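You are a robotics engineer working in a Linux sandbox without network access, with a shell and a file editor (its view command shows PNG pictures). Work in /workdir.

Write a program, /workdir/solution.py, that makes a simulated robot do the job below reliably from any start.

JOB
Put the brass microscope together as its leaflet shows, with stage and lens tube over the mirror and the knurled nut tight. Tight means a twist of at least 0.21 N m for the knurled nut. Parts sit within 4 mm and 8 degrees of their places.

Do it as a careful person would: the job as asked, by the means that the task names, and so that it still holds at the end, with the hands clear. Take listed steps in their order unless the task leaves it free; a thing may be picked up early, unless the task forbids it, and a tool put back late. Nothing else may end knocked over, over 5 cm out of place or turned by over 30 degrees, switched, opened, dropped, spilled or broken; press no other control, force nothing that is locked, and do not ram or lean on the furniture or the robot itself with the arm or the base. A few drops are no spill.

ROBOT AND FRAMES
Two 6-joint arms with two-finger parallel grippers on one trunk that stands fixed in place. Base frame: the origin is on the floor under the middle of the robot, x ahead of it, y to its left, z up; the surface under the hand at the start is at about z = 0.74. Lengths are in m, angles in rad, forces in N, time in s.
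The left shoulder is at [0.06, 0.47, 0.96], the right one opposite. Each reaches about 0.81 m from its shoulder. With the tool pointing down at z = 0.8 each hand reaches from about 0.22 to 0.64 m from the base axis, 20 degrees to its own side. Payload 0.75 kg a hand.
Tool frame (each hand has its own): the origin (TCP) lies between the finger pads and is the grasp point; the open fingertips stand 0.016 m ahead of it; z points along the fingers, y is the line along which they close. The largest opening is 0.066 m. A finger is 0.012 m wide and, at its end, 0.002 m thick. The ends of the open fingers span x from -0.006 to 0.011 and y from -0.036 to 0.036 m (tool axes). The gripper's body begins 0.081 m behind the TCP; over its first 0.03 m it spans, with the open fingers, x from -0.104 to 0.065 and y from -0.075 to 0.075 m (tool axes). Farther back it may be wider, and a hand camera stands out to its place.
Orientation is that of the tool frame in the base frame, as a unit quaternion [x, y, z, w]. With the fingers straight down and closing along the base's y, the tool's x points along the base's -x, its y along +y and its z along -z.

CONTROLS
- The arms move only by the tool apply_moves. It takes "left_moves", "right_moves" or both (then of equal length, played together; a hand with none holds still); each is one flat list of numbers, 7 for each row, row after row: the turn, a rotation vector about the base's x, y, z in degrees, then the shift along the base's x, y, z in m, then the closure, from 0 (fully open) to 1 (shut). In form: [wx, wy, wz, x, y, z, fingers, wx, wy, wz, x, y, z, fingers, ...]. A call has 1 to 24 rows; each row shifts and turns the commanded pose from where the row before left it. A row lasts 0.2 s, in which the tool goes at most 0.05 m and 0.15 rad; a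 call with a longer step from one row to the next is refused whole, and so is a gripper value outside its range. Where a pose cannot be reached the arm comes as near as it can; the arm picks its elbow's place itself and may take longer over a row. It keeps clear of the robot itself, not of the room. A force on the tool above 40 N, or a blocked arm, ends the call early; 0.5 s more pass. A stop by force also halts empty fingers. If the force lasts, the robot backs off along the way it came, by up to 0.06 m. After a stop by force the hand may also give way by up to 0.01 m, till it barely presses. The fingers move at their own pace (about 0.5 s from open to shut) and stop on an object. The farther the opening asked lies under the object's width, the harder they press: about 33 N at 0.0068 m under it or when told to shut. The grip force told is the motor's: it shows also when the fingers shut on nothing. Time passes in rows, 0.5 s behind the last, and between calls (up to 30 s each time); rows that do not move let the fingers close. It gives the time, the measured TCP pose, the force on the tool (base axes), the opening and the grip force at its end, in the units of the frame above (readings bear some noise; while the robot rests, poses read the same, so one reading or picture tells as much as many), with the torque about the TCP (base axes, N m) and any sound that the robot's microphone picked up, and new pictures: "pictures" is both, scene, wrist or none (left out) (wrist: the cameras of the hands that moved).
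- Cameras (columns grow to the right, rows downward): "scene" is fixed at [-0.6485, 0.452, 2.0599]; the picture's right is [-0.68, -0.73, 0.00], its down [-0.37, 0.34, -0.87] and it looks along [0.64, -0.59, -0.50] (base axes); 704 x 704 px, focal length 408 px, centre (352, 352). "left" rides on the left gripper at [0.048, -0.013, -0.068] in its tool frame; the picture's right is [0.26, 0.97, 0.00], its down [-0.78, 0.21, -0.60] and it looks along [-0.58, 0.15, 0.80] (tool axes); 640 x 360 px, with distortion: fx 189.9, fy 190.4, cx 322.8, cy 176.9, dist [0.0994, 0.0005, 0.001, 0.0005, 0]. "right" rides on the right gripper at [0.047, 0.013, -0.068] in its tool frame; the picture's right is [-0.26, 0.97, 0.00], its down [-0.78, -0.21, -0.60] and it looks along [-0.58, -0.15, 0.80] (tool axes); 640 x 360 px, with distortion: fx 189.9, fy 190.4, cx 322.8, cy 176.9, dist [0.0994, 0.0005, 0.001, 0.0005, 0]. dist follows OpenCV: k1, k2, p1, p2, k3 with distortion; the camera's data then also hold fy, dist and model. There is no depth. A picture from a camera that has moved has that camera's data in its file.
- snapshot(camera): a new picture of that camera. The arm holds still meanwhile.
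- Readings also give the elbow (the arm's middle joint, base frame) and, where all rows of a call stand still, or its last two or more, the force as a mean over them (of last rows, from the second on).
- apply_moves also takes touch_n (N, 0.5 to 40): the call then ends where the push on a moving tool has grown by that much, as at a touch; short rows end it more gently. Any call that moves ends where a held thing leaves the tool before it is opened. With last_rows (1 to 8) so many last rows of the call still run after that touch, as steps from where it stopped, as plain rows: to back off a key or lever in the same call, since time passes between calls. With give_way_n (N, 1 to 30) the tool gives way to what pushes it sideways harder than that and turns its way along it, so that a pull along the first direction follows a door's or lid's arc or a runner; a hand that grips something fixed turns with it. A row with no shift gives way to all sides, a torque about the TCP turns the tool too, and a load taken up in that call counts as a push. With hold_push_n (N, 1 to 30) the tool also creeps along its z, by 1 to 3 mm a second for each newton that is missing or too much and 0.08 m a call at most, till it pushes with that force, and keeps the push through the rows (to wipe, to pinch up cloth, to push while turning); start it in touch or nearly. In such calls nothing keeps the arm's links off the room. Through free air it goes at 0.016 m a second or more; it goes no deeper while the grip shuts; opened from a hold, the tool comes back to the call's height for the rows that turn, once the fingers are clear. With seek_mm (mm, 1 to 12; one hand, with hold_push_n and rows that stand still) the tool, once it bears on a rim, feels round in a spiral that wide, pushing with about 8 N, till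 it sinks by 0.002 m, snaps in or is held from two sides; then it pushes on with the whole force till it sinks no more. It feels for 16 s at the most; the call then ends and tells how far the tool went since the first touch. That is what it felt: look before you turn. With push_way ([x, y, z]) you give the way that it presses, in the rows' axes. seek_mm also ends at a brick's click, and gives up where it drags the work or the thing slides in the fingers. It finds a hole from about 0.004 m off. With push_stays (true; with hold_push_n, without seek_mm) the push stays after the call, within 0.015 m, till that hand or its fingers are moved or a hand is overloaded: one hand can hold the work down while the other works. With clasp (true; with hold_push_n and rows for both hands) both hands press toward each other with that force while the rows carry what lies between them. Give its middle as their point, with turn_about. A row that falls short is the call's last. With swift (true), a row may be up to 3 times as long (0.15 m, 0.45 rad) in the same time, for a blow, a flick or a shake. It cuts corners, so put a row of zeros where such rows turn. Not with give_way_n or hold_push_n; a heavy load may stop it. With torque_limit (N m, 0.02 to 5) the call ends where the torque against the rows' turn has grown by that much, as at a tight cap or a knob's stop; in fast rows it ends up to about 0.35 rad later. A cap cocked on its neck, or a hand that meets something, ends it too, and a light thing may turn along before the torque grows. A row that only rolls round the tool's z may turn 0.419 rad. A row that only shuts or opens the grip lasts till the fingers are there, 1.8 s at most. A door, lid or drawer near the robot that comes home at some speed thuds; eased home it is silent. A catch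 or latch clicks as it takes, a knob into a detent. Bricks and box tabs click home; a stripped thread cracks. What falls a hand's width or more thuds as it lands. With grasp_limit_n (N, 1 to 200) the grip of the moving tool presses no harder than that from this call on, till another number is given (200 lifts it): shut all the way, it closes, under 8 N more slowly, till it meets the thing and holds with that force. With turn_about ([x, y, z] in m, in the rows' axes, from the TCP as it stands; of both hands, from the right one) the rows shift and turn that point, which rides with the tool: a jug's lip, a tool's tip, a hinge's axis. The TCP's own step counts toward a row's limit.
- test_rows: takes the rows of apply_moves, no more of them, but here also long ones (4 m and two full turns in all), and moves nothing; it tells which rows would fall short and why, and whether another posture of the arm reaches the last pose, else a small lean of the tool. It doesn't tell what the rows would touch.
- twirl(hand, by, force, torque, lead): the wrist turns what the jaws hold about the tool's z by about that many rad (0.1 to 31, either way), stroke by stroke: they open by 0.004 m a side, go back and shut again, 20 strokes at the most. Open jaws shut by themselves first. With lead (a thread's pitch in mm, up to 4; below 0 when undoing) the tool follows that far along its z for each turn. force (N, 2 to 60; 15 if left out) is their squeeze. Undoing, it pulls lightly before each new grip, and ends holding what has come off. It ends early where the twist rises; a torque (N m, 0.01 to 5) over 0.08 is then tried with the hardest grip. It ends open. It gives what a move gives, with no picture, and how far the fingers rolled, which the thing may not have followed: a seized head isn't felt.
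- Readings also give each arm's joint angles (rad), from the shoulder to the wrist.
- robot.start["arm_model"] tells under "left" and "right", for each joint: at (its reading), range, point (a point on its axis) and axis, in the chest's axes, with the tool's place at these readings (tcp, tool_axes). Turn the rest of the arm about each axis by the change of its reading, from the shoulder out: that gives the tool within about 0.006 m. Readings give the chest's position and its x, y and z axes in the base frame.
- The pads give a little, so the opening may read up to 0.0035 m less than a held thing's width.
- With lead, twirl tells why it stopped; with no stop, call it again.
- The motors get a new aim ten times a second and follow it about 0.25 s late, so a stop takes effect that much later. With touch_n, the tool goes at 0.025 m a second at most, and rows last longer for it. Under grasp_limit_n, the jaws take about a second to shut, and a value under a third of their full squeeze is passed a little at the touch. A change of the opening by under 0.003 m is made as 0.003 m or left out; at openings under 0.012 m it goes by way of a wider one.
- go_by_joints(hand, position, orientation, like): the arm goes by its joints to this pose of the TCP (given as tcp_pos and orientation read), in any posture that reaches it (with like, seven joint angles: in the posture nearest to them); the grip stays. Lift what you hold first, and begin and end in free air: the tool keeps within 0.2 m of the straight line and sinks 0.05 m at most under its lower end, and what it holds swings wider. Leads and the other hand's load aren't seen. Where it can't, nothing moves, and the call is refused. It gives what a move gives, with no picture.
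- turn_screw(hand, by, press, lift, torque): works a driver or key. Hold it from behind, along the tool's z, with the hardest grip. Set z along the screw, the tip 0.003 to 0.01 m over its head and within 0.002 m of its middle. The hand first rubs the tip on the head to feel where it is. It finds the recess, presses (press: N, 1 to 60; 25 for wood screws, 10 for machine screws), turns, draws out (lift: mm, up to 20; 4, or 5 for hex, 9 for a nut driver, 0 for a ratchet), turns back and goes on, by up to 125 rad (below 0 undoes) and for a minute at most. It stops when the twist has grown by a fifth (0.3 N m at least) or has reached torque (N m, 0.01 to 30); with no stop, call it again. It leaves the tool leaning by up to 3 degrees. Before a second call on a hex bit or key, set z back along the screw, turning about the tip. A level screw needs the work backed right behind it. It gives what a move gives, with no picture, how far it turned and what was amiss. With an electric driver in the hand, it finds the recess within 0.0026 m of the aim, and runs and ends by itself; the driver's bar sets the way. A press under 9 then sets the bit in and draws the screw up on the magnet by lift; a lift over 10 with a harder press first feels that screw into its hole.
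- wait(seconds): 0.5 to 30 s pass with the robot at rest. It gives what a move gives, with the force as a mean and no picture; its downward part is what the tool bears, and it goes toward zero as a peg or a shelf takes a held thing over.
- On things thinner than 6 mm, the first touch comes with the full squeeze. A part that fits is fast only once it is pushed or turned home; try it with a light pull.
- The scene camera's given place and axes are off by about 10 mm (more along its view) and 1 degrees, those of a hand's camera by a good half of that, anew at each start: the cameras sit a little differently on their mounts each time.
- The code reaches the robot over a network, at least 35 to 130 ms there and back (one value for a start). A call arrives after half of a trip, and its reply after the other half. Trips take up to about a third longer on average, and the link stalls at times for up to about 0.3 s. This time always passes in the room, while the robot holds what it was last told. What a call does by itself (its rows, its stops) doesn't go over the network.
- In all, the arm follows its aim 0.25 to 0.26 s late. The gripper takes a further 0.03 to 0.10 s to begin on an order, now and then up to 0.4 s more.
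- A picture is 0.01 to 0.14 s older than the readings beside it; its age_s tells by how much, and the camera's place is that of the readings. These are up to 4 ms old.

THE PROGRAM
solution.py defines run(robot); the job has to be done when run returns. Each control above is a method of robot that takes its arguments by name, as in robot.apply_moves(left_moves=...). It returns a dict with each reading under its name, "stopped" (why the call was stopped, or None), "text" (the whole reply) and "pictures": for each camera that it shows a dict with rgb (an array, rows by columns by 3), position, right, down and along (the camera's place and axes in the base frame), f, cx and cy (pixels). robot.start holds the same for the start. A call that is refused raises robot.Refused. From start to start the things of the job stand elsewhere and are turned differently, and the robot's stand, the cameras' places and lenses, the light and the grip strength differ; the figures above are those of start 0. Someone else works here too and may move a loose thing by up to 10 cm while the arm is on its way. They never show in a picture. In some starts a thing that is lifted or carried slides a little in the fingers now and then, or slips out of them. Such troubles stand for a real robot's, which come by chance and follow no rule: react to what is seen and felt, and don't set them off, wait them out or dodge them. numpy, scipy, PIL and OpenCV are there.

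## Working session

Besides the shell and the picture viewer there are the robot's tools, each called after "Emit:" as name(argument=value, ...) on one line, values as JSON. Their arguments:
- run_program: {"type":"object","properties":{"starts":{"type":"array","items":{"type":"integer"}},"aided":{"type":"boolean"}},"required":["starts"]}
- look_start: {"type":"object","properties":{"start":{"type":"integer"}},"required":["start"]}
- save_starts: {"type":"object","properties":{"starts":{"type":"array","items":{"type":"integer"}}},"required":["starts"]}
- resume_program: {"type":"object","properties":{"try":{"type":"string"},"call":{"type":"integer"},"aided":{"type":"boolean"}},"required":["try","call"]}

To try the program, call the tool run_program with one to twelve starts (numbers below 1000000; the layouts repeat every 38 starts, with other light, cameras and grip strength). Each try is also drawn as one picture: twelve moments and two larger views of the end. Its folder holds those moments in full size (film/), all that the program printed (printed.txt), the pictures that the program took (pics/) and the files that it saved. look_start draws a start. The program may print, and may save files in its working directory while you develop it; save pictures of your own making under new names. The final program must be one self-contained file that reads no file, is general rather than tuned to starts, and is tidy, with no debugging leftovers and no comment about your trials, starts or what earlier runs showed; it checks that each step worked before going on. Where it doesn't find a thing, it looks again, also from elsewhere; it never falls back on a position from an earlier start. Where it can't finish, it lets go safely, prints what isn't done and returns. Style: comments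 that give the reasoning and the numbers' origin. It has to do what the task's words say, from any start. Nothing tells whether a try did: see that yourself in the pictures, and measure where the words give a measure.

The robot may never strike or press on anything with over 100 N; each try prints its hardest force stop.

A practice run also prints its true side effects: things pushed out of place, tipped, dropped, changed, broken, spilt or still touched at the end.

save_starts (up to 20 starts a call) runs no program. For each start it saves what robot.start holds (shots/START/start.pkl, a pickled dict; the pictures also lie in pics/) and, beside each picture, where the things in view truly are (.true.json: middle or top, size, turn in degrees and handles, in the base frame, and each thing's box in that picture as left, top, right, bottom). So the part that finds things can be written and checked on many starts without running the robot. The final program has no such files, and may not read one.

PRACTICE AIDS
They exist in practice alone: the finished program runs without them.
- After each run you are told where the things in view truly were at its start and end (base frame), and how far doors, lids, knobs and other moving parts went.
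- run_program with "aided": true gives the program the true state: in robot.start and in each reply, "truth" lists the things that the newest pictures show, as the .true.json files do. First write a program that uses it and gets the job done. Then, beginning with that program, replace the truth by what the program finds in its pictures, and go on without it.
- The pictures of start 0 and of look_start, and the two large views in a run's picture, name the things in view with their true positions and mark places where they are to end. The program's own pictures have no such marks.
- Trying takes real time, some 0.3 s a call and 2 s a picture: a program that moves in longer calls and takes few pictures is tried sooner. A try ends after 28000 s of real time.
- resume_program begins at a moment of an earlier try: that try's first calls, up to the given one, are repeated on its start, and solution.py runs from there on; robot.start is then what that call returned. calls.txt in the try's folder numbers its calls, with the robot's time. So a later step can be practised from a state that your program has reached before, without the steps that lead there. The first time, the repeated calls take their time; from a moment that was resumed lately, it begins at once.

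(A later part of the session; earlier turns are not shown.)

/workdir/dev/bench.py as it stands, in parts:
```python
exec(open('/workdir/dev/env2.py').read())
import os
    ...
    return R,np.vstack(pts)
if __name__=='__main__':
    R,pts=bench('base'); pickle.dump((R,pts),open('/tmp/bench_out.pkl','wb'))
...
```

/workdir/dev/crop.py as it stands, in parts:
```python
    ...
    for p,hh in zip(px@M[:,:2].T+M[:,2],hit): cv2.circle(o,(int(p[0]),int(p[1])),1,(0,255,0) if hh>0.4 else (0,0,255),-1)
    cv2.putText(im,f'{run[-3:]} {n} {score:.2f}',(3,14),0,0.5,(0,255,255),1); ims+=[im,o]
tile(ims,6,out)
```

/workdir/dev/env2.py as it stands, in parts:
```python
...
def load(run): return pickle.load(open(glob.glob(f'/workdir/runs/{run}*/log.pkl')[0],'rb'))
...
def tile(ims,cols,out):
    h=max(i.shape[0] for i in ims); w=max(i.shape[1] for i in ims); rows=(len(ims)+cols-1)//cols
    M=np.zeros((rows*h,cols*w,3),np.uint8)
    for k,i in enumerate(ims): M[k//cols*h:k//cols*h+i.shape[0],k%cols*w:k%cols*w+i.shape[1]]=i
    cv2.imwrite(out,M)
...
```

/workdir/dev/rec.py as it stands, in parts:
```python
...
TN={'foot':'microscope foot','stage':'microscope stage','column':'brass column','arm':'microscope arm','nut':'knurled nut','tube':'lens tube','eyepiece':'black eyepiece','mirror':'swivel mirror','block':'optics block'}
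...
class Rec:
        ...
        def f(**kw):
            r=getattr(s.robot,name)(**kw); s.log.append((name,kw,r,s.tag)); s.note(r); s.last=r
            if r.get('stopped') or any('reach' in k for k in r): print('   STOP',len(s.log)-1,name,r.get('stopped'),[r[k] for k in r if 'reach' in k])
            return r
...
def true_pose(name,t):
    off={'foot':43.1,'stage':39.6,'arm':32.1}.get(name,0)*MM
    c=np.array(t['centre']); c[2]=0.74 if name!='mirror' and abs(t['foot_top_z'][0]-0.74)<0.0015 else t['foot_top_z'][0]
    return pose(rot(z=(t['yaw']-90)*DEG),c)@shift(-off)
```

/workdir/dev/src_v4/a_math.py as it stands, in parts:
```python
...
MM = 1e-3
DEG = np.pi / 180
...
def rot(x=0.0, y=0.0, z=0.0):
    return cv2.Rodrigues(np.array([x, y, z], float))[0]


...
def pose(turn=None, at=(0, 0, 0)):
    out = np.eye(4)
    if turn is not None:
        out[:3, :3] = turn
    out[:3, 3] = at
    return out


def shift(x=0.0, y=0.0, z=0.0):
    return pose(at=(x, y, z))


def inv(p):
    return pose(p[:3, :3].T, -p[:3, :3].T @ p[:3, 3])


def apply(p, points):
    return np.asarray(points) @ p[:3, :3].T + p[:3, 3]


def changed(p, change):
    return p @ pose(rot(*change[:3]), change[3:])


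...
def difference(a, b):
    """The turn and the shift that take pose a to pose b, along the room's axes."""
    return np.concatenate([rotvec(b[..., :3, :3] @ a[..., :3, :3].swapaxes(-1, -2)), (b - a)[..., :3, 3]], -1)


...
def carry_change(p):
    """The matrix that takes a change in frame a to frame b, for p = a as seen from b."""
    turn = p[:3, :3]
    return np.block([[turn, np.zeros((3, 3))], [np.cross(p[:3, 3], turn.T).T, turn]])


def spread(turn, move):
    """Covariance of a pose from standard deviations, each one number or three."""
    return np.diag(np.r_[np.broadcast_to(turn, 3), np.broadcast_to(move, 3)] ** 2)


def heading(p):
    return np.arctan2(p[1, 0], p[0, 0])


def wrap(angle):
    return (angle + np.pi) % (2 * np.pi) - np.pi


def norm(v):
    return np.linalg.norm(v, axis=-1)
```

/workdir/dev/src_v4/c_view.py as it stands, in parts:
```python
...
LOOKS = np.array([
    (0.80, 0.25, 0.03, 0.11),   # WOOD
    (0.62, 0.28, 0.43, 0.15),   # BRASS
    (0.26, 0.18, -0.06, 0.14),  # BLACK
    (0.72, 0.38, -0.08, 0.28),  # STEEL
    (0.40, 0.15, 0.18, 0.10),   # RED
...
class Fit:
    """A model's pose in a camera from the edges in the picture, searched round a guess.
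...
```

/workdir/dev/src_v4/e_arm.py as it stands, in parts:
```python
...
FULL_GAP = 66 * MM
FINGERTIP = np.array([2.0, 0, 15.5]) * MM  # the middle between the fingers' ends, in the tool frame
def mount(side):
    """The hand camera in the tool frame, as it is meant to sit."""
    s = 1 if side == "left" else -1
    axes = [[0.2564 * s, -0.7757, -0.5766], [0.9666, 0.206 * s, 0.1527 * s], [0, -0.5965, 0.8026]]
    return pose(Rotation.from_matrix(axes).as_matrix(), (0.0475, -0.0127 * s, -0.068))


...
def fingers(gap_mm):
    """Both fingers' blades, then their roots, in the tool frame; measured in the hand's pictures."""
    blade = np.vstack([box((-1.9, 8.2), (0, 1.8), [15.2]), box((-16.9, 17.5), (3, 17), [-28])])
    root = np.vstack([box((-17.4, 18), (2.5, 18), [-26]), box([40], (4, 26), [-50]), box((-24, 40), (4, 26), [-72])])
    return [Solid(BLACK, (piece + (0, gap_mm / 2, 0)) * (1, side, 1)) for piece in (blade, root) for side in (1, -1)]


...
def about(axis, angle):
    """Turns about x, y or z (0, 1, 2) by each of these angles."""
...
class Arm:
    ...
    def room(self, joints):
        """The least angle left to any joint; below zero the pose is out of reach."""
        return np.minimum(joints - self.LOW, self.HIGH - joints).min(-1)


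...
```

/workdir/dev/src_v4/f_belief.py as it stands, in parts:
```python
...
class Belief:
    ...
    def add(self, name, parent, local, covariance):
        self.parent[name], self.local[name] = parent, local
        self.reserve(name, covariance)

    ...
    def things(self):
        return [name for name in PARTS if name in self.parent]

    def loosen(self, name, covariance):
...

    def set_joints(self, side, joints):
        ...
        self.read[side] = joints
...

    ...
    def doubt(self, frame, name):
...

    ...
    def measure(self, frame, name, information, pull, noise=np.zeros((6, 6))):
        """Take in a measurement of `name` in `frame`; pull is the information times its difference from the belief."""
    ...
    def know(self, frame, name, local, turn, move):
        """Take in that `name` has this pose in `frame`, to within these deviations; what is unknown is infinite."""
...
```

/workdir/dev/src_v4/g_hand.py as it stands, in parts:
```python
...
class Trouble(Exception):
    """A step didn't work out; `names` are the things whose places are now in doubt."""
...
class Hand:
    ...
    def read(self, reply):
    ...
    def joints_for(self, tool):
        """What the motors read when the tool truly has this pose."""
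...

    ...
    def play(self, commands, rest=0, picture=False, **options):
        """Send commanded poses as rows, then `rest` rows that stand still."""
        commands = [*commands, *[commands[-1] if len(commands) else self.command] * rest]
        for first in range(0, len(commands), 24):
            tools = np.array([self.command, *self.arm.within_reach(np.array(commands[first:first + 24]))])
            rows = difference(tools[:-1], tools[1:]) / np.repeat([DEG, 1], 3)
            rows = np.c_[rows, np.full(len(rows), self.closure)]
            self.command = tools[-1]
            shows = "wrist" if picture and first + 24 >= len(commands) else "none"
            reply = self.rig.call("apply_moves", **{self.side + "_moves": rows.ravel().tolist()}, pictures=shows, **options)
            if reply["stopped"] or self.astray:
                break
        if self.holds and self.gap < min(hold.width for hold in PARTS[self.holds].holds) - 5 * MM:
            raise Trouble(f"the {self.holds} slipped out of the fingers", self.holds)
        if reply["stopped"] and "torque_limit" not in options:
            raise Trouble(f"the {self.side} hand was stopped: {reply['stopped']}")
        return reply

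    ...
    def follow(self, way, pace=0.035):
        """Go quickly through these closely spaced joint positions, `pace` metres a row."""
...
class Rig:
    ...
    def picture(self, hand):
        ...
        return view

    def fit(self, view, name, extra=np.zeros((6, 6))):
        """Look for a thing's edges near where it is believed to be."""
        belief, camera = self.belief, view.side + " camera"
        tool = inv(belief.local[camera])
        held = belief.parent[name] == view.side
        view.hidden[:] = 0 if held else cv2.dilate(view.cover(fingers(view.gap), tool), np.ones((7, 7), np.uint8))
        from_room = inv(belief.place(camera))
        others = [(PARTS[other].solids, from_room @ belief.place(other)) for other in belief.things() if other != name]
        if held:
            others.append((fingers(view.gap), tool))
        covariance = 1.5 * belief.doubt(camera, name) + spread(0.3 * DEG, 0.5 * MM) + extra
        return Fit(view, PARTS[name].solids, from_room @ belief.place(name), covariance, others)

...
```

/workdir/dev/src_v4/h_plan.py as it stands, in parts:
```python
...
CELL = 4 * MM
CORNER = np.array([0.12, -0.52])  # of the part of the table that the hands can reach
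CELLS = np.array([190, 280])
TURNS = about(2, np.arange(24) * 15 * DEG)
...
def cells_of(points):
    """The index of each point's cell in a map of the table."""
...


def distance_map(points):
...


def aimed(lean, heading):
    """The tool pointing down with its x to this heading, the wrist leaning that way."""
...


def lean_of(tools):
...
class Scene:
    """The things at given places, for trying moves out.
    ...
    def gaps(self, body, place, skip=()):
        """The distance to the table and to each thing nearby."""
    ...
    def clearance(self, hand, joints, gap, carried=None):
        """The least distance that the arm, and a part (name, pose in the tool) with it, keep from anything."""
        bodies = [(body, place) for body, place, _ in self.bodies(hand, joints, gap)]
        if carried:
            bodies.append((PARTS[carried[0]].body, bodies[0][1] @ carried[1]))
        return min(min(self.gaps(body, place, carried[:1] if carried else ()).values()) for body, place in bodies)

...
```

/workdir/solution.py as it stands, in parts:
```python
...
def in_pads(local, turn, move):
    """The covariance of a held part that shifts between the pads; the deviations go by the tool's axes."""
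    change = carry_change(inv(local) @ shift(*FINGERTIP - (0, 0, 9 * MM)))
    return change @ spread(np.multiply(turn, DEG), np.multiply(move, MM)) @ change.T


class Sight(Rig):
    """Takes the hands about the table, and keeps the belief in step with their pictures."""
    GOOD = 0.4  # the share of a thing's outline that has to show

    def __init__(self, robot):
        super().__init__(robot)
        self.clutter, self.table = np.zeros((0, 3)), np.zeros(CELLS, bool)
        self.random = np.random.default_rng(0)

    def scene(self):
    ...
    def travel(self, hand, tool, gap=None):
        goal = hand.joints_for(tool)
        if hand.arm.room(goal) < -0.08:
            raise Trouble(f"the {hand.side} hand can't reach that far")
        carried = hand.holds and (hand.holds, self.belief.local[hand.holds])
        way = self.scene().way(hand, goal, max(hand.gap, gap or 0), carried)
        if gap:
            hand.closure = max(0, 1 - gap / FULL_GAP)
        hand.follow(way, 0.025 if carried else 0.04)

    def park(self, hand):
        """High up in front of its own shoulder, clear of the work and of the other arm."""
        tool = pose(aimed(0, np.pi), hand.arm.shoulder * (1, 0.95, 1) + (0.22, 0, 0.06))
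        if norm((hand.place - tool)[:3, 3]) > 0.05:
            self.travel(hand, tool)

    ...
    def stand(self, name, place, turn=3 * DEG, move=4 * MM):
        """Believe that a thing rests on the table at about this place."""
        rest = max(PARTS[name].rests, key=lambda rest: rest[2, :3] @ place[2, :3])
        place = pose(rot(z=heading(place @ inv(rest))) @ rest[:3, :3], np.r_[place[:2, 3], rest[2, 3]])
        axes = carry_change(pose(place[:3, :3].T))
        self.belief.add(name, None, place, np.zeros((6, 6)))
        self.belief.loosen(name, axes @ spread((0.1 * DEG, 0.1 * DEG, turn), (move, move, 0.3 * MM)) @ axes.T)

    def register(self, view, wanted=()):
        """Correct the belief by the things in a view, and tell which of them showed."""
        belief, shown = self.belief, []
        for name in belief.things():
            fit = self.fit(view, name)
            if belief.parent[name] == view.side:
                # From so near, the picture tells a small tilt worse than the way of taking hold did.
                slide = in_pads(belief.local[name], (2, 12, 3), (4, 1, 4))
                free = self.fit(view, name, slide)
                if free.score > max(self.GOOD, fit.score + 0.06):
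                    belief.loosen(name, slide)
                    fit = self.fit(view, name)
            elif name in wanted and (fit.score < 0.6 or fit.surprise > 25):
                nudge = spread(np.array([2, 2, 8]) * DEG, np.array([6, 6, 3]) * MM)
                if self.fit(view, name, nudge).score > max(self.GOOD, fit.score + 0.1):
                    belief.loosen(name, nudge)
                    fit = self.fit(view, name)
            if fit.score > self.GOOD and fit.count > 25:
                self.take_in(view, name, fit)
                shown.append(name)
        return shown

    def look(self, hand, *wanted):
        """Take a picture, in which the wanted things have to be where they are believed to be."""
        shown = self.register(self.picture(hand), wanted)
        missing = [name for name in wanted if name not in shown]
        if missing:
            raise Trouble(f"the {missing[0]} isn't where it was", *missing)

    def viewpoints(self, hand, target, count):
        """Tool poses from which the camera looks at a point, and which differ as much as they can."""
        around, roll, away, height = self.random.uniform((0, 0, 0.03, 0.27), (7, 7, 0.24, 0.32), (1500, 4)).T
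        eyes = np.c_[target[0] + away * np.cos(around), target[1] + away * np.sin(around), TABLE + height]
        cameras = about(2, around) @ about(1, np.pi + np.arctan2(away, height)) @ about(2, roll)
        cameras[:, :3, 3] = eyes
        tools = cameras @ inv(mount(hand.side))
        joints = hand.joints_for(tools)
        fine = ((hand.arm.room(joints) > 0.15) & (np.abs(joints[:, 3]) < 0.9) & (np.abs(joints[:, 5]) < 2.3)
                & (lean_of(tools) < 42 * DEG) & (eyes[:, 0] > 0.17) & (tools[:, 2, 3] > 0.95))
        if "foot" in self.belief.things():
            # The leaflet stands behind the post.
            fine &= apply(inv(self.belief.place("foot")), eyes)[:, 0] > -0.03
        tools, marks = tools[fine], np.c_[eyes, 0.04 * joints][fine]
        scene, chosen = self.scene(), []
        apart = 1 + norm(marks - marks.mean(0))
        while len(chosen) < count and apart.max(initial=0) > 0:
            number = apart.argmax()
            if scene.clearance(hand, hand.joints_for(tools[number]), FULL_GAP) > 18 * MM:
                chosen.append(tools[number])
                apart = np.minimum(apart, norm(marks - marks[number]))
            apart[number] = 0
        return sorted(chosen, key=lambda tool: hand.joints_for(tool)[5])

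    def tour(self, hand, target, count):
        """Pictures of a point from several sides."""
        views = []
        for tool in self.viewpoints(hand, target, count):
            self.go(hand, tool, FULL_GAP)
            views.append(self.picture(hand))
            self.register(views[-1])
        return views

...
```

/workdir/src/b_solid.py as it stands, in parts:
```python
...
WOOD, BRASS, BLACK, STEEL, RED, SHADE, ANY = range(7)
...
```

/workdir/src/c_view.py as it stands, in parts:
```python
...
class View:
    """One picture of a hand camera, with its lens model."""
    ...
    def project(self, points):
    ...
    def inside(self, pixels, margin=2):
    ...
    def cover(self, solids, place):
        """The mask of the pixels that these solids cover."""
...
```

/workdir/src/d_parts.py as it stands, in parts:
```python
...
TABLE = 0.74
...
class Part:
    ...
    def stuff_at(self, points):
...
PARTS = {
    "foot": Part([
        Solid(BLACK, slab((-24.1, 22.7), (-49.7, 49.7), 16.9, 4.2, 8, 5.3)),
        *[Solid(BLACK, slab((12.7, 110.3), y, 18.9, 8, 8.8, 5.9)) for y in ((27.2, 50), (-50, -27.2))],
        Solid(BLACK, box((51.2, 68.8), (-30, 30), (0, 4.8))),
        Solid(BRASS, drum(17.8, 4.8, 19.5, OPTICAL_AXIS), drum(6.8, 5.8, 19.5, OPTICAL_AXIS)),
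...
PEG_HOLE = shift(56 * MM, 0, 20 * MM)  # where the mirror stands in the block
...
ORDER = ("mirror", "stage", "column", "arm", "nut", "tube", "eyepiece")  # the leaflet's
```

```bash
cd /workdir; export OMP_NUM_THREADS=1 OPENBLAS_NUM_THREADS=1; cat > src/i_find.py <<'E'


# ------------------------------------------------------------------ several views together
GRID = CORNER + CELL * np.stack(np.indices(CELLS), -1)


def pixels_of(view, points):
    """Where points of the room lie in a view, and whether it shows them."""
    seen = apply(inv(view.camera).astype(np.float32), points.astype(np.float32))
    pixels = view.project(seen)
    return view.spots(pixels), view.free(pixels) & (seen[..., 2] > 20 * MM)


class Colours:
    """For each material and each little cube above the table, the share of the views that show its colour there.

    Inside a thing all views agree on its colour; beside it most see past it."""
    UNSEEN = 0.3

    def __init__(self, views, middle, reach, height):
        self.corner = np.r_[middle[:2] - reach, TABLE - CELL / 2]
        self.shape = np.rint(np.array([2 * reach, 2 * reach, height]) / CELL).astype(int) + 1
        cubes = self.corner + CELL * np.stack(np.indices(self.shape), -1)
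        total, count = np.full((RED + 1, *self.shape), self.UNSEEN / 3, np.float32), 1 / 3
        for view in views:
            (rows, columns), shown = pixels_of(view, cubes)
            total += view.likeness[:RED + 1, rows, columns] * shown / len(LOOKS)
            count = count + shown
        self.share = total / count
        self.share[:, [0, -1]] = self.share[:, :, [0, -1]] = self.share[..., [0, -1]] = self.UNSEEN

    def at(self, stuff, places, points):
        cubes = (points @ places[:, :3, :3].swapaxes(1, 2) + places[:, None, :3, 3] - self.corner) / CELL
        return self.share[(stuff, *np.moveaxis(np.clip(cubes + 0.5, 0, self.shape - 1).astype(int), -1, 0))]

    def suits(self, part, places):
        return self.at(part.stuff, places, part.inside).mean(1) - 0.7 * self.at(part.colour, places, part.around).mean(1)

    def on_table(self, part, rest):
        """For each heading, the best few places of a part that rests this way."""
        own = part.inside[part.stuff == part.colour]
        mark = own[norm(own - own.mean(0)).argmin()]
        level = min(round((apply(rest, mark)[2] - self.corner[2]) / CELL), self.shape[2] - 1)
        spots = self.corner[:2] + CELL * np.argwhere(self.share[part.colour, ..., level] > 0.4)
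        for turn in TURNS[:1] if part.round and abs(rest[2, 2]) > 0.99 else TURNS:
            places = np.tile(turn @ rest, (len(spots), 1, 1))
            places[:, :2, 3] += spots - apply(turn @ rest, mark)[:2]
            rough = self.at(part.stuff[:15], places, part.inside[:15]).mean(1) - self.at(part.colour, places, part.around[:15]).mean(1)
            yield from places[np.argsort(-rough)[:300]]

    def likeliest(self, part, places, count):
        """The places that suit the part best and that differ from each other."""
        places = np.array(places).reshape(-1, 4, 4)
        values, chosen = self.suits(part, places), []
        ends = places @ np.array([(0, 0, 0, 1), (0, 0, 0.03, 1), (0 if part.round else 0.03, 0, 0, 1)]).T
        while len(chosen) < count and values.max(initial=0) > 0.1:
            chosen.append(places[values.argmax()])
            values[np.linalg.norm(ends - ends[values.argmax()], axis=1).max(1) < 13 * MM] = 0
        return chosen


def disc(radius):
    return cv2.getStructuringElement(cv2.MORPH_ELLIPSE, (2 * round(radius / CELL) + 1,) * 2)


def map_table(views, places):
    """The cells that are bare table or lie under a part, and points on everything else that stands there.

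    The floor has nearly the table's colour, but the table's edge shows at the same place in every view."""
    level = np.dstack([GRID, np.full(CELLS, TABLE)])
    wood, steps = [], []
    for view in views:
        view.hidden = view.fingers.copy()
        for name, place in places.items():
            view.hidden |= cv2.dilate(view.cover(PARTS[name].solids, inv(view.camera) @ place), np.ones((7, 7), np.uint8))
        spots, shown = pixels_of(view, level)
        colour = np.log(cv2.GaussianBlur(view.rgb.astype(np.float32), (0, 0), 1)[spots] + 12)
        tones = np.where(shown[..., None], np.dstack([colour.mean(-1), 2 * (colour[..., 0] - colour[..., 2])]), np.nan)
        steps.append(2 * np.hypot(*map(norm, np.gradient(tones, axis=(0, 1)))))
        wood.append(np.where(shown, view.likeness[WOOD][spots] / len(LOOKS), np.nan))
    steps, wood = (np.ma.median(np.ma.masked_invalid(each), 0) for each in (steps, wood))
    # Shadows and reflections lie round each part.
    under = distance_map(np.vstack([apply(place, PARTS[name].points) for name, place in places.items()])) < 18 * MM
    plain = under | (wood.filled(0) > 0.2) & (steps.filled(1) < 2.2 * np.ma.median(steps[wood > 0.7]))
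    plain = cv2.morphologyEx(np.uint8(plain), cv2.MORPH_OPEN, disc(4 * MM))
    plain = ndimage.binary_fill_holes(plain) & (wood.filled(1) > 0.5) | plain
    patches = ndimage.label(cv2.morphologyEx(np.uint8(plain), cv2.MORPH_OPEN, disc(12 * MM)))[0]
    table = np.isin(patches, patches[under]) & (patches > 0)
    # What isn't table, but lies within its outline or beyond it as seen from the robot, stands on it.
    cells = np.argwhere(table)
    outline = cv2.convexHull(np.int32(np.vstack([cells, cells + (CELLS[0], 0)])[:, ::-1]))
    taken = (cv2.erode(cv2.fillPoly(np.zeros(CELLS, np.uint8), [outline], 1), disc(24 * MM)) > 0) & ~table
    # It is taken to be as high as the leaflet, up to where a view sees wood through it.
    heights = TABLE + np.arange(1, 34) * 2 * CELL
    spots = GRID[::2, ::2][taken[::2, ::2] & (ndimage.distance_transform_edt(~table)[::2, ::2] * CELL < 0.12)]
    columns = np.concatenate(np.broadcast_arrays(*spots.T[..., None, None], heights[:, None]), -1)
    clear = np.zeros(columns.shape[:2])
    for view in views:
        spots, shown = pixels_of(view, columns)
        clear += shown & (ndimage.minimum_filter(view.likeness[WOOD], 3)[spots] > 0.5 * len(LOOKS))
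    return table, columns[np.cumsum(clear >= 2, 1) < 2]
E
cat > src/j_sight.py <<'E'


# ------------------------------------------------------------------ looking about
def in_pads(local, turn, move):
    """The covariance of a held part that shifts between the pads; the deviations go by the tool's axes."""
    change = carry_change(inv(local) @ shift(*FINGERTIP - (0, 0, 9 * MM)))
    return change @ spread(np.multiply(turn, DEG), np.multiply(move, MM)) @ change.T


def on_level(place, turn, move, tilt=0.1 * DEG, rise=0.3 * MM):
    """The covariance of a thing that rests on something level."""
    axes = carry_change(pose(place[:3, :3].T))
    return axes @ spread((tilt, tilt, turn), (move, move, rise)) @ axes.T


def resting(name, place):
    """The nearest pose in which a thing rests on the table."""
    part = PARTS[name]
    rests = np.array(part.rests)
    if part.round:
        rests = np.array([rest @ about(2, np.arctan2(*rest[2, 1::-1]) - np.arctan2(*place[2, 1::-1])) for rest in rests])
    rest = rests[np.argmax(rests[:, 2, :3] @ place[2, :3])]
    return pose(rot(z=heading(place @ inv(rest))) @ rest[:3, :3], np.r_[place[:2, 3], rest[2, 3]])


class Sight(Rig):
    """Takes the hands about the table, and keeps the belief in step with their pictures."""
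    # The share of a thing's outline that has to show: it is mostly 0.7 to 0.9 at its place, and under 0.5 elsewhere.
    GOOD = 0.55
    MIDDLE = np.array([0.48, 0.04, TABLE])  # of what both hands can reach

    def __init__(self, robot):
        super().__init__(robot)
        self.clutter, self.table = np.zeros((0, 3)), np.ones(CELLS, bool)
        self.doubted = set()  # things that may no longer be where they are believed to be
        self.confirmed = set()  # things that didn't show in a picture, but were then found where they were
        self.random = np.random.default_rng(0)

    def places(self):
        return {name: self.belief.place(name) for name in self.belief.things()}

    def scene(self):
        return Scene(self.hands, self.places(), self.clutter, self.table)

    def travel(self, hand, tool, gap=None):
        goal = hand.joints_for(tool)
        if hand.arm.room(goal) < -0.08:
            raise Trouble(f"the {hand.side} hand can't reach that far")
        carried = hand.holds and (hand.holds, self.belief.local[hand.holds])
        way = self.scene().way(hand, goal, max(hand.gap, gap or 0), carried)
        if gap:
            hand.closure = max(0, 1 - gap / FULL_GAP)
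        hand.follow(way, 0.025 if carried else 0.04)

    def park(self, hand):
        """High up in front of its own shoulder, clear of the work and of the other arm."""
        tool = pose(aimed(0, np.pi), hand.arm.shoulder * (1, 0.95, 1) + (0.22, 0, 0.06))
        if norm((hand.place - tool)[:3, 3]) > 0.05:
            self.travel(hand, tool)

    def go(self, hand, tool, gap=None):
        for other in self.hands.values():
            if other is not hand:
                self.park(other)
        self.travel(hand, tool, gap)

    def stand(self, name, place, turn=3 * DEG, move=4 * MM):
        """Believe that a thing rests on the table at about this place."""
        place = resting(name, place)
        self.belief.add(name, None, place, np.zeros((6, 6)))
        self.belief.loosen(name, on_level(place, turn, move))

    def fit_at(self, view, name, places, covariance, held=False):
        """Look for a thing's edges in a view, with everything at about these places."""
        from_room = inv(view.camera)
        others = [(PARTS[other].solids, from_room @ place) for other, place in places.items() if other != name]
        view.hidden = np.zeros_like(view.fingers) if held else view.fingers
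        if held:
            others.append((fingers(view.gap), view.tool))

        def on_table(rays):
            rays = rays @ from_room[:3, :3]
            far = (TABLE - view.camera[2, 3]) / np.minimum(rays[:, 2:], -1e-3)
            return (far[:, 0] < 1) & self.table[cells_of(view.camera[:3, 3] + far * rays)]

        return Fit(view, PARTS[name].solids, from_room @ places[name], covariance, others, on_table)

    def fit(self, view, name, extra=np.zeros((6, 6))):
        """Look for a thing's edges near where it is believed to be."""
        camera = view.side + " camera"
        view.camera = self.belief.place(camera)
        covariance = 1.5 * self.belief.doubt(camera, name) + spread(0.3 * DEG, 0.5 * MM) + extra
        return self.fit_at(view, name, self.places(), covariance, self.belief.parent[name] == view.side)

    def take_in(self, view, name, fit):
        # What the model's own errors leave open, more so along the line of sight.
        sight = inv(fit.place)[:3, 3]
        noise = spread(0.25 * DEG, 0.15 * MM)
        noise[3:, 3:] += np.outer(sight, sight) * 0.003 ** 2
        self.belief.measure(view.side + " camera", name, fit.information, fit.pull, noise)

    def frame(self, view):
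        """Note where a view's camera was, and what the fingers hide in it."""
        view.camera = self.belief.place(view.side + " camera")
        view.tool = inv(self.belief.local[view.side + " camera"])
        view.hidden = view.fingers = cv2.dilate(view.cover(fingers(view.gap), view.tool), np.ones((7, 7), np.uint8))

    def register(self, view, wanted=()):
        """Correct the belief by the things in a view, and tell which of them showed."""
        belief, shown = self.belief, []
        self.frame(view)
        for name in belief.things():
            if {name, belief.parent[name]} & self.doubted:
                continue
            fit = self.fit(view, name)
            if belief.parent[name] == view.side:
                # From so near, the picture tells a small tilt worse than the way of taking hold did.
                slide = in_pads(belief.local[name], (2, 12, 3), (4, 1, 4))
                free = self.fit(view, name, slide)
                if free.score > max(self.GOOD, fit.score + 0.06):
                    belief.loosen(name, slide)
                    fit = self.fit(view, name)
            elif name in wanted and (fit.score < 0.7 or fit.surprise > 25):
                nudge = spread(np.array([2, 2, 8]) * DEG, np.array([6, 6, 3]) * MM)
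                if self.fit(view, name, nudge).score > max(self.GOOD, fit.score) + 0.07:
                    belief.loosen(name, nudge)
                    fit = self.fit(view, name)
            # A small piece of an outline can match a wrong edge.
            if fit.score > self.GOOD and fit.count > min(150, max(25, 0.25 * fit.outline.whole)):
                self.take_in(view, name, fit)
                shown.append(name)
        self.frame(view)
        return shown

    def review(self, views):
        """Go through earlier views again, with what is known now."""
        for view in views:
            self.belief.set_joints(view.side, view.joints)
            self.register(view)
        for hand in self.hands.values():
            self.belief.set_joints(hand.side, hand.joints)

    def look(self, hand, *wanted):
        """Take a picture, in which the wanted things have to be where they are believed to be."""
        shown = self.register(self.picture(hand), wanted)
        missing = [name for name in wanted if name not in shown and name not in self.confirmed]
        if missing:
            raise Trouble(f"the {missing[0]} isn't where it was", *missing)

    def viewpoints(self, hand, target, count):
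        """Tool poses from which the camera looks at a point, and which differ as much as they can."""
        around, roll, away, height = self.random.uniform((0, 0, 0.03, 0.27), (7, 7, 0.24, 0.32), (3000, 4)).T
        eyes = np.c_[target[0] + away * np.cos(around), target[1] + away * np.sin(around), TABLE + height]
        cameras = about(2, around) @ about(1, np.pi + np.arctan2(away, height)) @ about(2, roll)
        cameras[:, :3, 3] = eyes
        tools = cameras @ inv(mount(hand.side))
        joints = hand.joints_for(tools)
        fine = ((hand.arm.room(joints) > 0.15) & (np.abs(joints[:, 3]) < 0.9) & (np.abs(joints[:, 5]) < 2.3)
                & (lean_of(tools) < 42 * DEG) & (eyes[:, 0] > 0.17) & (tools[:, 2, 3] > 0.95))
        if not len(self.clutter):
            # Till the table is mapped, keep to this side of the post: the leaflet stands behind it.
            fine &= eyes[:, 0] < (self.belief.place("foot")[0, 3] + 0.03 if self.belief.things() else 0.4)
        tools, marks = tools[fine], np.c_[eyes, 0.04 * joints][fine]
        scene, chosen = self.scene(), []
        apart = 1 + norm(marks - marks.sum(0) / max(1, len(marks)))
        while len(chosen) < count and apart.max(initial=0) > 0:
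            number = apart.argmax()
            if scene.clearance(hand, hand.joints_for(tools[number]), FULL_GAP) > 18 * MM:
                chosen.append(tools[number])
                apart = np.minimum(apart, norm(marks - marks[number]))
            apart[number] = 0
        return sorted(chosen, key=lambda tool: hand.joints_for(tool)[5])

    def tour(self, hand, target, count):
        """Pictures of a point from several sides."""
        views = []
        for tool in self.viewpoints(hand, target, count):
            self.go(hand, tool, FULL_GAP)
            views.append(self.picture(hand))
            self.register(views[-1])
        return views

    def spot_foot(self, view):
        """Find the foot in one view of a hand whose error is still unknown; that takes out most of the error."""
        foot, belief = PARTS["foot"], self.belief
        self.frame(view)
        colours = Colours([view], self.MIDDLE, 0.3, 0.06)
        fits = [self.fit_at(view, "foot", {"foot": place}, on_level(place, 7 * DEG, 5 * MM, 3 * DEG, 8 * MM))
                for place in colours.likeliest(foot, list(colours.on_table(foot, foot.rests[0])), 6)]
        fit = max((fit for fit in fits if fit.count > max(120, 0.3 * fit.outline.whole)), key=lambda fit: fit.score, default=None)
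        if fit is None or fit.score < self.GOOD + 0.05:
            return False
        if "foot" not in belief.things():
            self.stand("foot", view.camera @ fit.place, 10 * DEG, 40 * MM)
        for _ in range(2):
            belief.know(view.side + " camera", "foot", fit.place, 1.5 * DEG, 3 * MM)
        return "foot" in self.register(view)

    def calibrate(self, hand):
        """Views of the foot from several sides, after a first one that shows it well."""
        for tool in [None, *self.viewpoints(hand, self.MIDDLE, 4), *self.viewpoints(hand, self.MIDDLE, 6)]:
            if tool is not None:
                self.go(hand, tool, FULL_GAP)
            view = self.picture(hand)
            if self.spot_foot(view):
                return [view, *self.tour(hand, apply(self.belief.place("foot"), (0.04, 0, 0)), 4)]
        raise Trouble(f"the {hand.side} camera doesn't find the microscope's foot")

    def with_load(self, name, place):
        """Where everything is if this thing, with what it carries, is at this place."""
        places = self.places()
        for other in places:
            if self.belief.parent[other] == name:
                places[other] = place @ self.belief.local[other]
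        return {**places, name: place}

    def match(self, views, name, place):
        """The pose near this one that suits the views, and the share of the outline that shows in the better ones."""
        points = apply(place, PARTS[name].inside)
        sizes = []
        for view in views:
            view.hidden = view.fingers
            sizes.append(max(0, pixels_of(view, points)[1].mean() - 0.5) / norm(view.camera[:3, 3] - points[0]))
        views = [views[number] for number in np.argsort(sizes)[::-1][:7] if sizes[number] > 0]
        # Only what rests on the table is known to stand level.
        free = points[:, 2].min() > TABLE + 6 * MM
        for turn, move in ((7 * DEG, 3 * MM), (1.5 * DEG, 1.2 * MM)):
            covariance = on_level(place, turn, move, turn / 3 if free else 0.5 * DEG, move if free else 0.8 * MM)
            fits = [(view, self.fit_at(view, name, self.with_load(name, place), covariance)) for view in views]
            fits = sorted((each for each in fits if each[1].count > 25), key=lambda each: -each[1].score)
            fits = fits[:max(2, (2 * len(fits) + 2) // 3)]
            score = np.mean([fit.score for _, fit in fits]) if len(fits) > 1 else 0
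            if score < self.GOOD - 0.1:
                break
            place = changed(place, np.median([fit.step for _, fit in fits], 0))
            place = place if free else resting(name, place)
        return score, place

    def candidates(self, colours, name):
        """Where a part may be: where it was, in the block, on the way to its seat, or on the table."""
        part, places = PARTS[name], self.places()
        found = [places[name]] if name in places else []
        held_up = []
        if name == "mirror":
            held_up = [places[base] @ hole @ turn for base, hole in (("block", PEG_HOLE), ("foot", part.seat))
                       if base in places for turn in TURNS]
        elif name in ORDER and name in places:
            held_up = [places["foot"] @ part.seat @ shift(z=z) for z in np.arange(-8 * MM, part.travel, CELL)]
        found += colours.likeliest(part, held_up, 3)
        found += colours.likeliest(part, list(colours.on_table(part, part.rests[0])), 4)
        if name in ORDER and name in places:
            found += colours.likeliest(part, [place for rest in part.rests[1:] for place in colours.on_table(part, rest)], 6)
        return found

    def search(self, views, colours, names):
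        """Find these things in the views; returns the ones that are still missing."""
        belief, missing = self.belief, set(names)
        found = [(*self.match(views, name, place), name) for name in PARTS if name in missing for place in self.candidates(colours, name)]
        for score, place, name in sorted(found, key=lambda each: -each[0]):
            others = [other for other in belief.things() if other not in missing and belief.parent[other] != name]
            overlap = [(PARTS[other].stuff_at(apply(inv(belief.place(other)) @ place, PARTS[name].inside)) >= 0).mean() for other in others]
            print('    cand', name, f'{score:.2f}', place[:3, 3] * 1000, place[2, :3], heading(place) / DEG, max(overlap, default=0))
            if name in missing and score > self.GOOD + 0.05 and max(overlap, default=0) < 0.3:
                missing.remove(name)
                self.doubted.discard(name)
                self.settle(name, place)
        return missing

    def settle(self, name, place):
        """Believe that a thing is where it was just found."""
        belief = self.belief
        if name in belief.things() and norm(difference(belief.place(name), place)[3:]) < 4 * MM:
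            self.confirmed.add(name)
        if apply(place, PARTS[name].inside)[:, 2].min() < TABLE + 6 * MM:
            self.stand(name, place, 2 * DEG, 2 * MM)
            return
        base = "foot" if norm((inv(belief.place("foot") @ PARTS[name].seat) @ place)[:2, 3]) < 15 * MM else "block"
        belief.add(name, base, inv(belief.place(base)) @ place, np.zeros((6, 6)))
        belief.loosen(name, spread(2 * DEG, 1.5 * MM))

    def survey(self):
        """Find the kit and map the table."""
        views = []
        for hand, aside in zip(self.hands.values(), ((0, 0.18, 0), (0, -0.23, 0))):
            views += self.calibrate(hand)
            views += self.tour(hand, apply(self.belief.place("foot"), (0.07, 0, 0)) + aside, 3)
        for attempt in range(4):
            self.review(views)
            colours = Colours(views, self.MIDDLE, 0.44, 0.07)
            # The mirror is found once its block is.
            missing = self.search(views, colours, self.search(views, colours, set(PARTS) - set(self.belief.things())))
            if not missing:
                break
            # Someone may have moved a thing meanwhile, so the oldest views make way for new ones.
            views = views[len(views) // 2:]
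            for hand, side in zip(self.hands.values(), (1, -1)):
                views += self.tour(hand, self.MIDDLE + (0.1 * (-1) ** attempt, 0.2 * side, 0), 5)
        self.review(views)
        self.table, self.clutter = map_table(views, self.places())
        if missing - {"block"}:
            raise Trouble(f"the {' and the '.join(sorted(missing))} can't be found")

    def find_again(self, names, near):
        """Look round a place, and then farther afield, for things that aren't where they were."""
        self.doubted |= set(names)
        for attempt, (x, y) in enumerate(((0, 0), (0, 0), (-0.1, 0.15), (-0.1, -0.15), (0.1, 0.15), (0.1, -0.15))):
            middle = near + (x, y, 0)
            hands = sorted((hand for hand in self.hands.values() if not hand.holds), key=lambda hand: norm(hand.arm.shoulder - middle))
            # What is out of reach is looked at from nearer by.
            views = []
            for hand, target in ((hand, middle + part * (self.MIDDLE - (0.1, 0, 0) - middle)) for part in (0, 0.3, 0.6) for hand in hands):
                if len(views) < 4:
                    views += self.tour(hand, target, 6 - len(views))
            colours = Colours(views, middle, 0.24, 0.22)
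            # What the foot carries is where it was, unless it doesn't show there.
            if "foot" in self.doubted and not self.search(views, colours, ["foot"]):
                self.review(views)
            if "foot" not in self.doubted and not self.search(views, colours, self.search(views, colours, self.doubted)):
                self.review(views)
                return
        raise Trouble(f"the {' and the '.join(sorted(self.doubted))} can't be found")
E
python3 - <<'E'
s=open('src/g_hand.py').read()
s=s[:s.index("\n    def fit(self, view, name, extra")]
open('src/g_hand.py','w').write(s)
s=open('src/h_plan.py').read()
s=s.replace("return min(min(self.gaps(body, place, carried[:1] if carried else ()).values())","return min(min(self.gaps(body, place, carried[:1] if carried else ()).values())")
open('src/h_plan.py','w').write(s)
E
cat > dev/offline.py <<'E'
# replay the survey of logged runs through the detection
exec(open('/workdir/dev/env2.py').read())
import os
VERB=os.environ.get('V'); say=builtins.print
print=say if VERB else (lambda *a:None)
class Fake:
    def __init__(s,start): s.start=start
def truth_all(L):
    T={}
    for e in L:
        for t in e[2].get('truth',[]): T.setdefault(t['name'],t)
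    return T
def errors(job,T):
    P=job.places(); A={n:true_pose(n,T[TN[n]]) for n in P if TN[n] in T}; out=[]
    for n in A:
        c=shift({'foot':43.1,'stage':39.6,'arm':32.1}.get(n,0)*MM); d=difference(A[n]@c,P[n]@c)*U
        if n=='block': d[2]=abs(wrap(2*d[2]*DEG))/2/DEG
        out.append(f'{n[:3]} {d[3]:.0f},{d[4]:.0f}'+('' if PARTS[n].round else f',{d[2]:.0f}°'))
    return ' '.join(out)
def replay(run):
    L=load(run); job=Sight(Fake(L[0][2])); views=[]; ok=set(); t0=time.time(); tries=0
    for i,e in enumerate(L):
        if e[3] not in ('','survey'): break
        if i==0 or not e[2].get('pictures'): continue
        for h in job.hands.values(): h.read(e[2])
        for side,p in e[2]['pictures'].items():
            h=job.hands[side]; v=View(p); v.side,v.joints,v.gap=side,h.joints,round(h.gap/MM)
            if side not in ok:
                tries+=1
                if not job.spot_foot(v): continue
                ok.add(side)
            else: job.register(v)
            views.append(v)
    t1=time.time(); job.review(views); colours=Colours(views,job.MIDDLE,0.44,0.07); t2=time.time()
    missing=job.search(views,colours,job.search(views,colours,set(PARTS)-set(job.belief.things()))); t3=time.time()
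    job.review(views); job.table,job.clutter=map_table(views,job.places())
    say(run,'tries',tries,'views',len(views),'missing',missing,errors(job,truth_all(L[:60])),f'{t1-t0:.0f} {t2-t1:.0f} {t3-t2:.0f} {time.time()-t3:.0f}s',flush=True)
    pickle.dump((job.places(),job.table,job.clutter),open(f'/tmp/scene_{run}.pkl','wb'))
    return job,views
def draw(P,table,clutter,tag):
    im=np.zeros((*CELLS,3),np.uint8); im[table]=(90,140,170); H=np.zeros(CELLS); np.maximum.at(H,cells_of(clutter),clutter[:,2]-TABLE); H=cv2.dilate(H,np.ones((2,2)))
    im[H>0]=cv2.applyColorMap(np.uint8(H/0.27*255),cv2.COLORMAP_JET)[H>0]
    for n in P: im[cells_of(apply(P[n],PARTS[n].points))]=(255,255,255)
    im=np.ascontiguousarray(im[::-1,::-1]); cv2.putText(im,tag,(3,14),0,0.45,(0,255,255),1); return im
if __name__=='__main__':
    for run in sys.argv[1:]: replay(run)
E
V=1 python3 dev/offline.py 019_start1
```

```text
    cand block 0.91 [ 526.86 -113.93  740.  ] [0. 0. 1.] 159.6139238118597 0.0
    cand block 0.89 [ 526.83 -113.96  740.  ] [0. 0. 1.] 159.44322684912342 1.0
    cand column 0.86 [ 280.75 -150.28  740.  ] [0. 0. 1.] 0.303048827719048 0.0
    cand nut 0.86 [336.26  -8.54 740.  ] [0. 0. 1.] 0.3940493597069243 0.0
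    cand block 0.83 [ 527.02 -112.8   740.  ] [0. 0. 1.] -20.445190553988535 1.0
    cand arm 0.81 [540.45 227.67 740.  ] [0. 0. 1.] -178.83826468109174 0.0
    cand tube 0.80 [260.49 115.89 740.  ] [0. 0. 1.] -0.4520032738460178 0.0
    cand tube 0.80 [260.79 115.18 740.  ] [0. 0. 1.] -0.14458974710483566 0.925
    cand nut 0.60 [540.44 227.64 740.  ] [0. 0. 1.] -0.5848624210477437 0.725
    cand block 0.58 [ 575.3  -131.84  740.  ] [0. 0. 1.] -20.438999274841 0.7166666666666667
    cand eyepiece 0.57 [725.98 -84.2  740.  ] [0. 0. 1.] 0.26127165654272133 0.0
    cand column 0.55 [475.7  229.03 740.  ] [0. 0. 1.] -0.9757384394658033 0.2916666666666667
    cand nut 0.52 [ 282.56 -148.72  740.  ] [0. 0. 1.] 0.27718917345377575 0.35833333333333334
    cand nut 0.52 [476.11 223.02 740.  ] [0. 0. 1.] 0.1455969132922378 0.3416666666666667
    cand mirror 0.50 [ 283.96 -143.68  740.  ] [0. 0. 1.] 154.09961097565557 0.275
    cand eyepiece 0.50 [ 755.66 -183.77  740.  ] [0. 0. 1.] -0.09095869310710258 0.0
    cand mirror 0.49 [ 284.04 -147.31  740.  ] [0. 0. 1.] -28.89169653366461 0.175
    cand arm 0.49 [480.16 225.19 740.  ] [0. 0. 1.] -0.27499549682739854 0.48333333333333334
    cand eyepiece 0.48 [727.5  -95.62 740.  ] [0. 0. 1.] -0.2239313959946212 0.0
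    cand mirror 0.48 [ 284.26 -142.68  740.  ] [0. 0. 1.] 0.06798608117869989 0.24166666666666667
    cand mirror 0.45 [ 281.93 -143.29  740.  ] [0. 0. 1.] 175.82884812651332 0.25
    cand mirror 0.44 [445.98  85.01 745.91] [ 0. -0.  1.] 135.61550240863323 0.0
    cand eyepiece 0.44 [ 750.56 -170.55  740.  ] [0. 0. 1.] 0.0 0.0
    cand mirror 0.44 [445.98  85.01 745.91] [-0. -0.  1.] 165.61541459168015 0.0
    cand column 0.43 [539.13 225.44 740.  ] [0. 0. 1.] 0.0 0.4583333333333333
    cand mirror 0.42 [447.47  81.76 747.89] [-0.01 -0.01  1.  ] -136.1179034628007 0.075
    cand column 0.39 [335.13 -10.56 740.  ] [0. 0. 1.] 0.0 0.2916666666666667
    cand arm 0.38 [494.45 226.45 740.  ] [0. 0. 1.] 0.0 0.3416666666666667
    cand arm 0.37 [479.86 210.85 740.  ] [0. 0. 1.] 14.999999999999998 0.2916666666666667
    cand tube 0.33 [507.81  87.51 740.  ] [0. 0. 1.] 0.0 0.625
    cand stage 0.30 [  56.13 -382.81  740.  ] [0. 0. 1.] 59.99999999999999 0.0
    cand stage 0.30 [ 130.81 -383.87  740.  ] [0. 0. 1.] 150.0 0.0
    cand stage 0.26 [  56.13 -198.81  740.  ] [0. 0. 1.] 59.99999999999999 0.0
    cand tube 0.26 [499.81  99.51 740.  ] [0. 0. 1.] 0.0 0.30833333333333335
    cand stage 0.26 [  56.13 -222.81  740.  ] [0. 0. 1.] 59.99999999999999 0.0
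    cand mirror 0.67 [474.76 -93.36 759.13] [-0.01 -0.01  1.  ] 174.91274887942055 0.14166666666666666
    cand eyepiece 0.57 [725.98 -84.2  740.  ] [0. 0. 1.] 0.26127165654272133 0.0
    cand mirror 0.50 [ 282.78 -146.81  740.  ] [0. 0. 1.] 151.62786936731897 0.15833333333333333
    cand eyepiece 0.50 [ 755.66 -183.77  740.  ] [0. 0. 1.] -0.09095869310710258 0.0
    cand mirror 0.49 [ 280.02 -145.25  740.  ] [0. 0. 1.] 5.352464296081133 0.13333333333333333
    cand mirror 0.48 [473.7  -94.56 759.45] [ 0.03 -0.01  1.  ] -3.4489018185743534 0.31666666666666665
    cand eyepiece 0.48 [727.5  -95.62 740.  ] [0. 0. 1.] -0.2239313959946212 0.0
    cand mirror 0.48 [ 283.3  -147.84  740.  ] [0. 0. 1.] -33.606785532701025 0.19166666666666668
    cand mirror 0.47 [ 283.59 -146.34  740.  ] [0. 0. 1.] 175.09584178820336 0.11666666666666667
    cand eyepiece 0.44 [ 750.56 -170.55  740.  ] [0. 0. 1.] 0.0 0.0
    cand mirror 0.44 [445.98  85.01 745.91] [-0. -0.  1.] 165.61541459168015 0.0
    cand stage 0.30 [  56.13 -382.81  740.  ] [0. 0. 1.] 59.99999999999999 0.0
    cand stage 0.30 [ 130.81 -383.87  740.  ] [0. 0. 1.] 150.0 0.0
    cand stage 0.26 [  56.13 -198.81  740.  ] [0. 0. 1.] 59.99999999999999 0.0
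    cand stage 0.26 [  56.13 -222.81  740.  ] [0. 0. 1.] 59.99999999999999 0.0
019_start1 tries 2 views 16 missing {'stage', 'eyepiece'} foo -0,0,1° blo 3,-0,1° mir 3,-0,1° col 2,-2 arm -1,1,1° nut 2,-1 tub -1,-1 2 2 10 3s
```

```bash
cd /workdir; export OMP_NUM_THREADS=1 OPENBLAS_NUM_THREADS=1; python3 - <<'E'
s=open('src/i_find.py').read()
a=s.index("    def suits"); b=s.index("    def on_table")
s=s[:a]+'''    def suits(self, part, places, points=slice(None)):
        around = self.at(np.array([WOOD, part.colour])[:, None, None], places, part.around[points]).mean(-1)
        return self.at(part.stuff[points], places, part.inside[points]).mean(1) + 0.5 * (around[0] - around[1])

'''+s[b:]
s=s.replace('''            rough = self.at(part.stuff[:15], places, part.inside[:15]).mean(1) - self.at(part.colour, places, part.around[:15]).mean(1)
            yield from places[np.argsort(-rough)[:300]]''','''            yield from places[np.argsort(-self.suits(part, places, slice(15)))[:300]]''')
open('src/i_find.py','w').write(s)
E
(for r in 1 3 4; do python3 dev/offline.py 019_start$r; done > /tmp/a1 2>&1 &  for r in 6 7 9; do python3 dev/offline.py 019_start$r; done > /tmp/a2 2>&1; wait); cat /tmp/a1 /tmp/a2
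cat > dev/maps.py <<'E'
exec(open('/workdir/dev/offline.py').read().split("if __name__")[0])
k=float(sys.argv[1])
tile([cv2.resize(draw(*pickle.load(open(f,'rb')),f[11:-4]),None,fx=k,fy=k,interpolation=cv2.INTER_NEAREST) for a in sys.argv[3:] for f in sorted(glob.glob(f'/tmp/scene_{a}*.pkl'))],int(sys.argv[2]),'/workdir/pics/o.png')
E
python3 dev/maps.py 2 3 019
```

```text
019_start1 tries 2 views 16 missing {'stage'} foo 0,0,1° blo 3,-0,1° mir 4,-1,0° col 2,-2 arm -1,1,1° nut 2,-1 tub -1,-1 eye 3,-3 1 2 10 2s
019_start3 tries 3 views 15 missing {'stage', 'mirror'} foo -10,3,0° blo -7,1,0° col -10,2 arm -9,3,1° nut -8,3 tub -9,0 eye -9,1 2 2 7 2s
019_start4 tries 4 views 14 missing {'stage'} foo -0,-2,0° blo -2,-3,1° mir -2,-1,-1° col 0,-4 arm -1,-2,-0° nut -1,-1 tub -1,-3 eye -2,-3 2 2 8 2s
019_start6 tries 2 views 16 missing {'eyepiece', 'stage'} foo 2,-2,0° blo 4,-3,0° mir 4,-3,0° col 4,-2 arm 4,-2,-0° nut 2,-3 tub 2,-2 1 2 9 2s
019_start7 tries 2 views 16 missing {'mirror', 'stage'} foo 9,0,0° blo 11,-0,0° col 9,0 arm 11,1,0° nut 9,-1 tub 9,-1 eye 10,0 2 2 8 2s
019_start9 tries 2 views 16 missing {'stage', 'eyepiece'} foo -1,1,0° blo -1,0,0° mir -1,-0,-0° col -2,2 arm -1,1,-0° nut -1,-1 tub -0,-0 1 2 9 2s
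```

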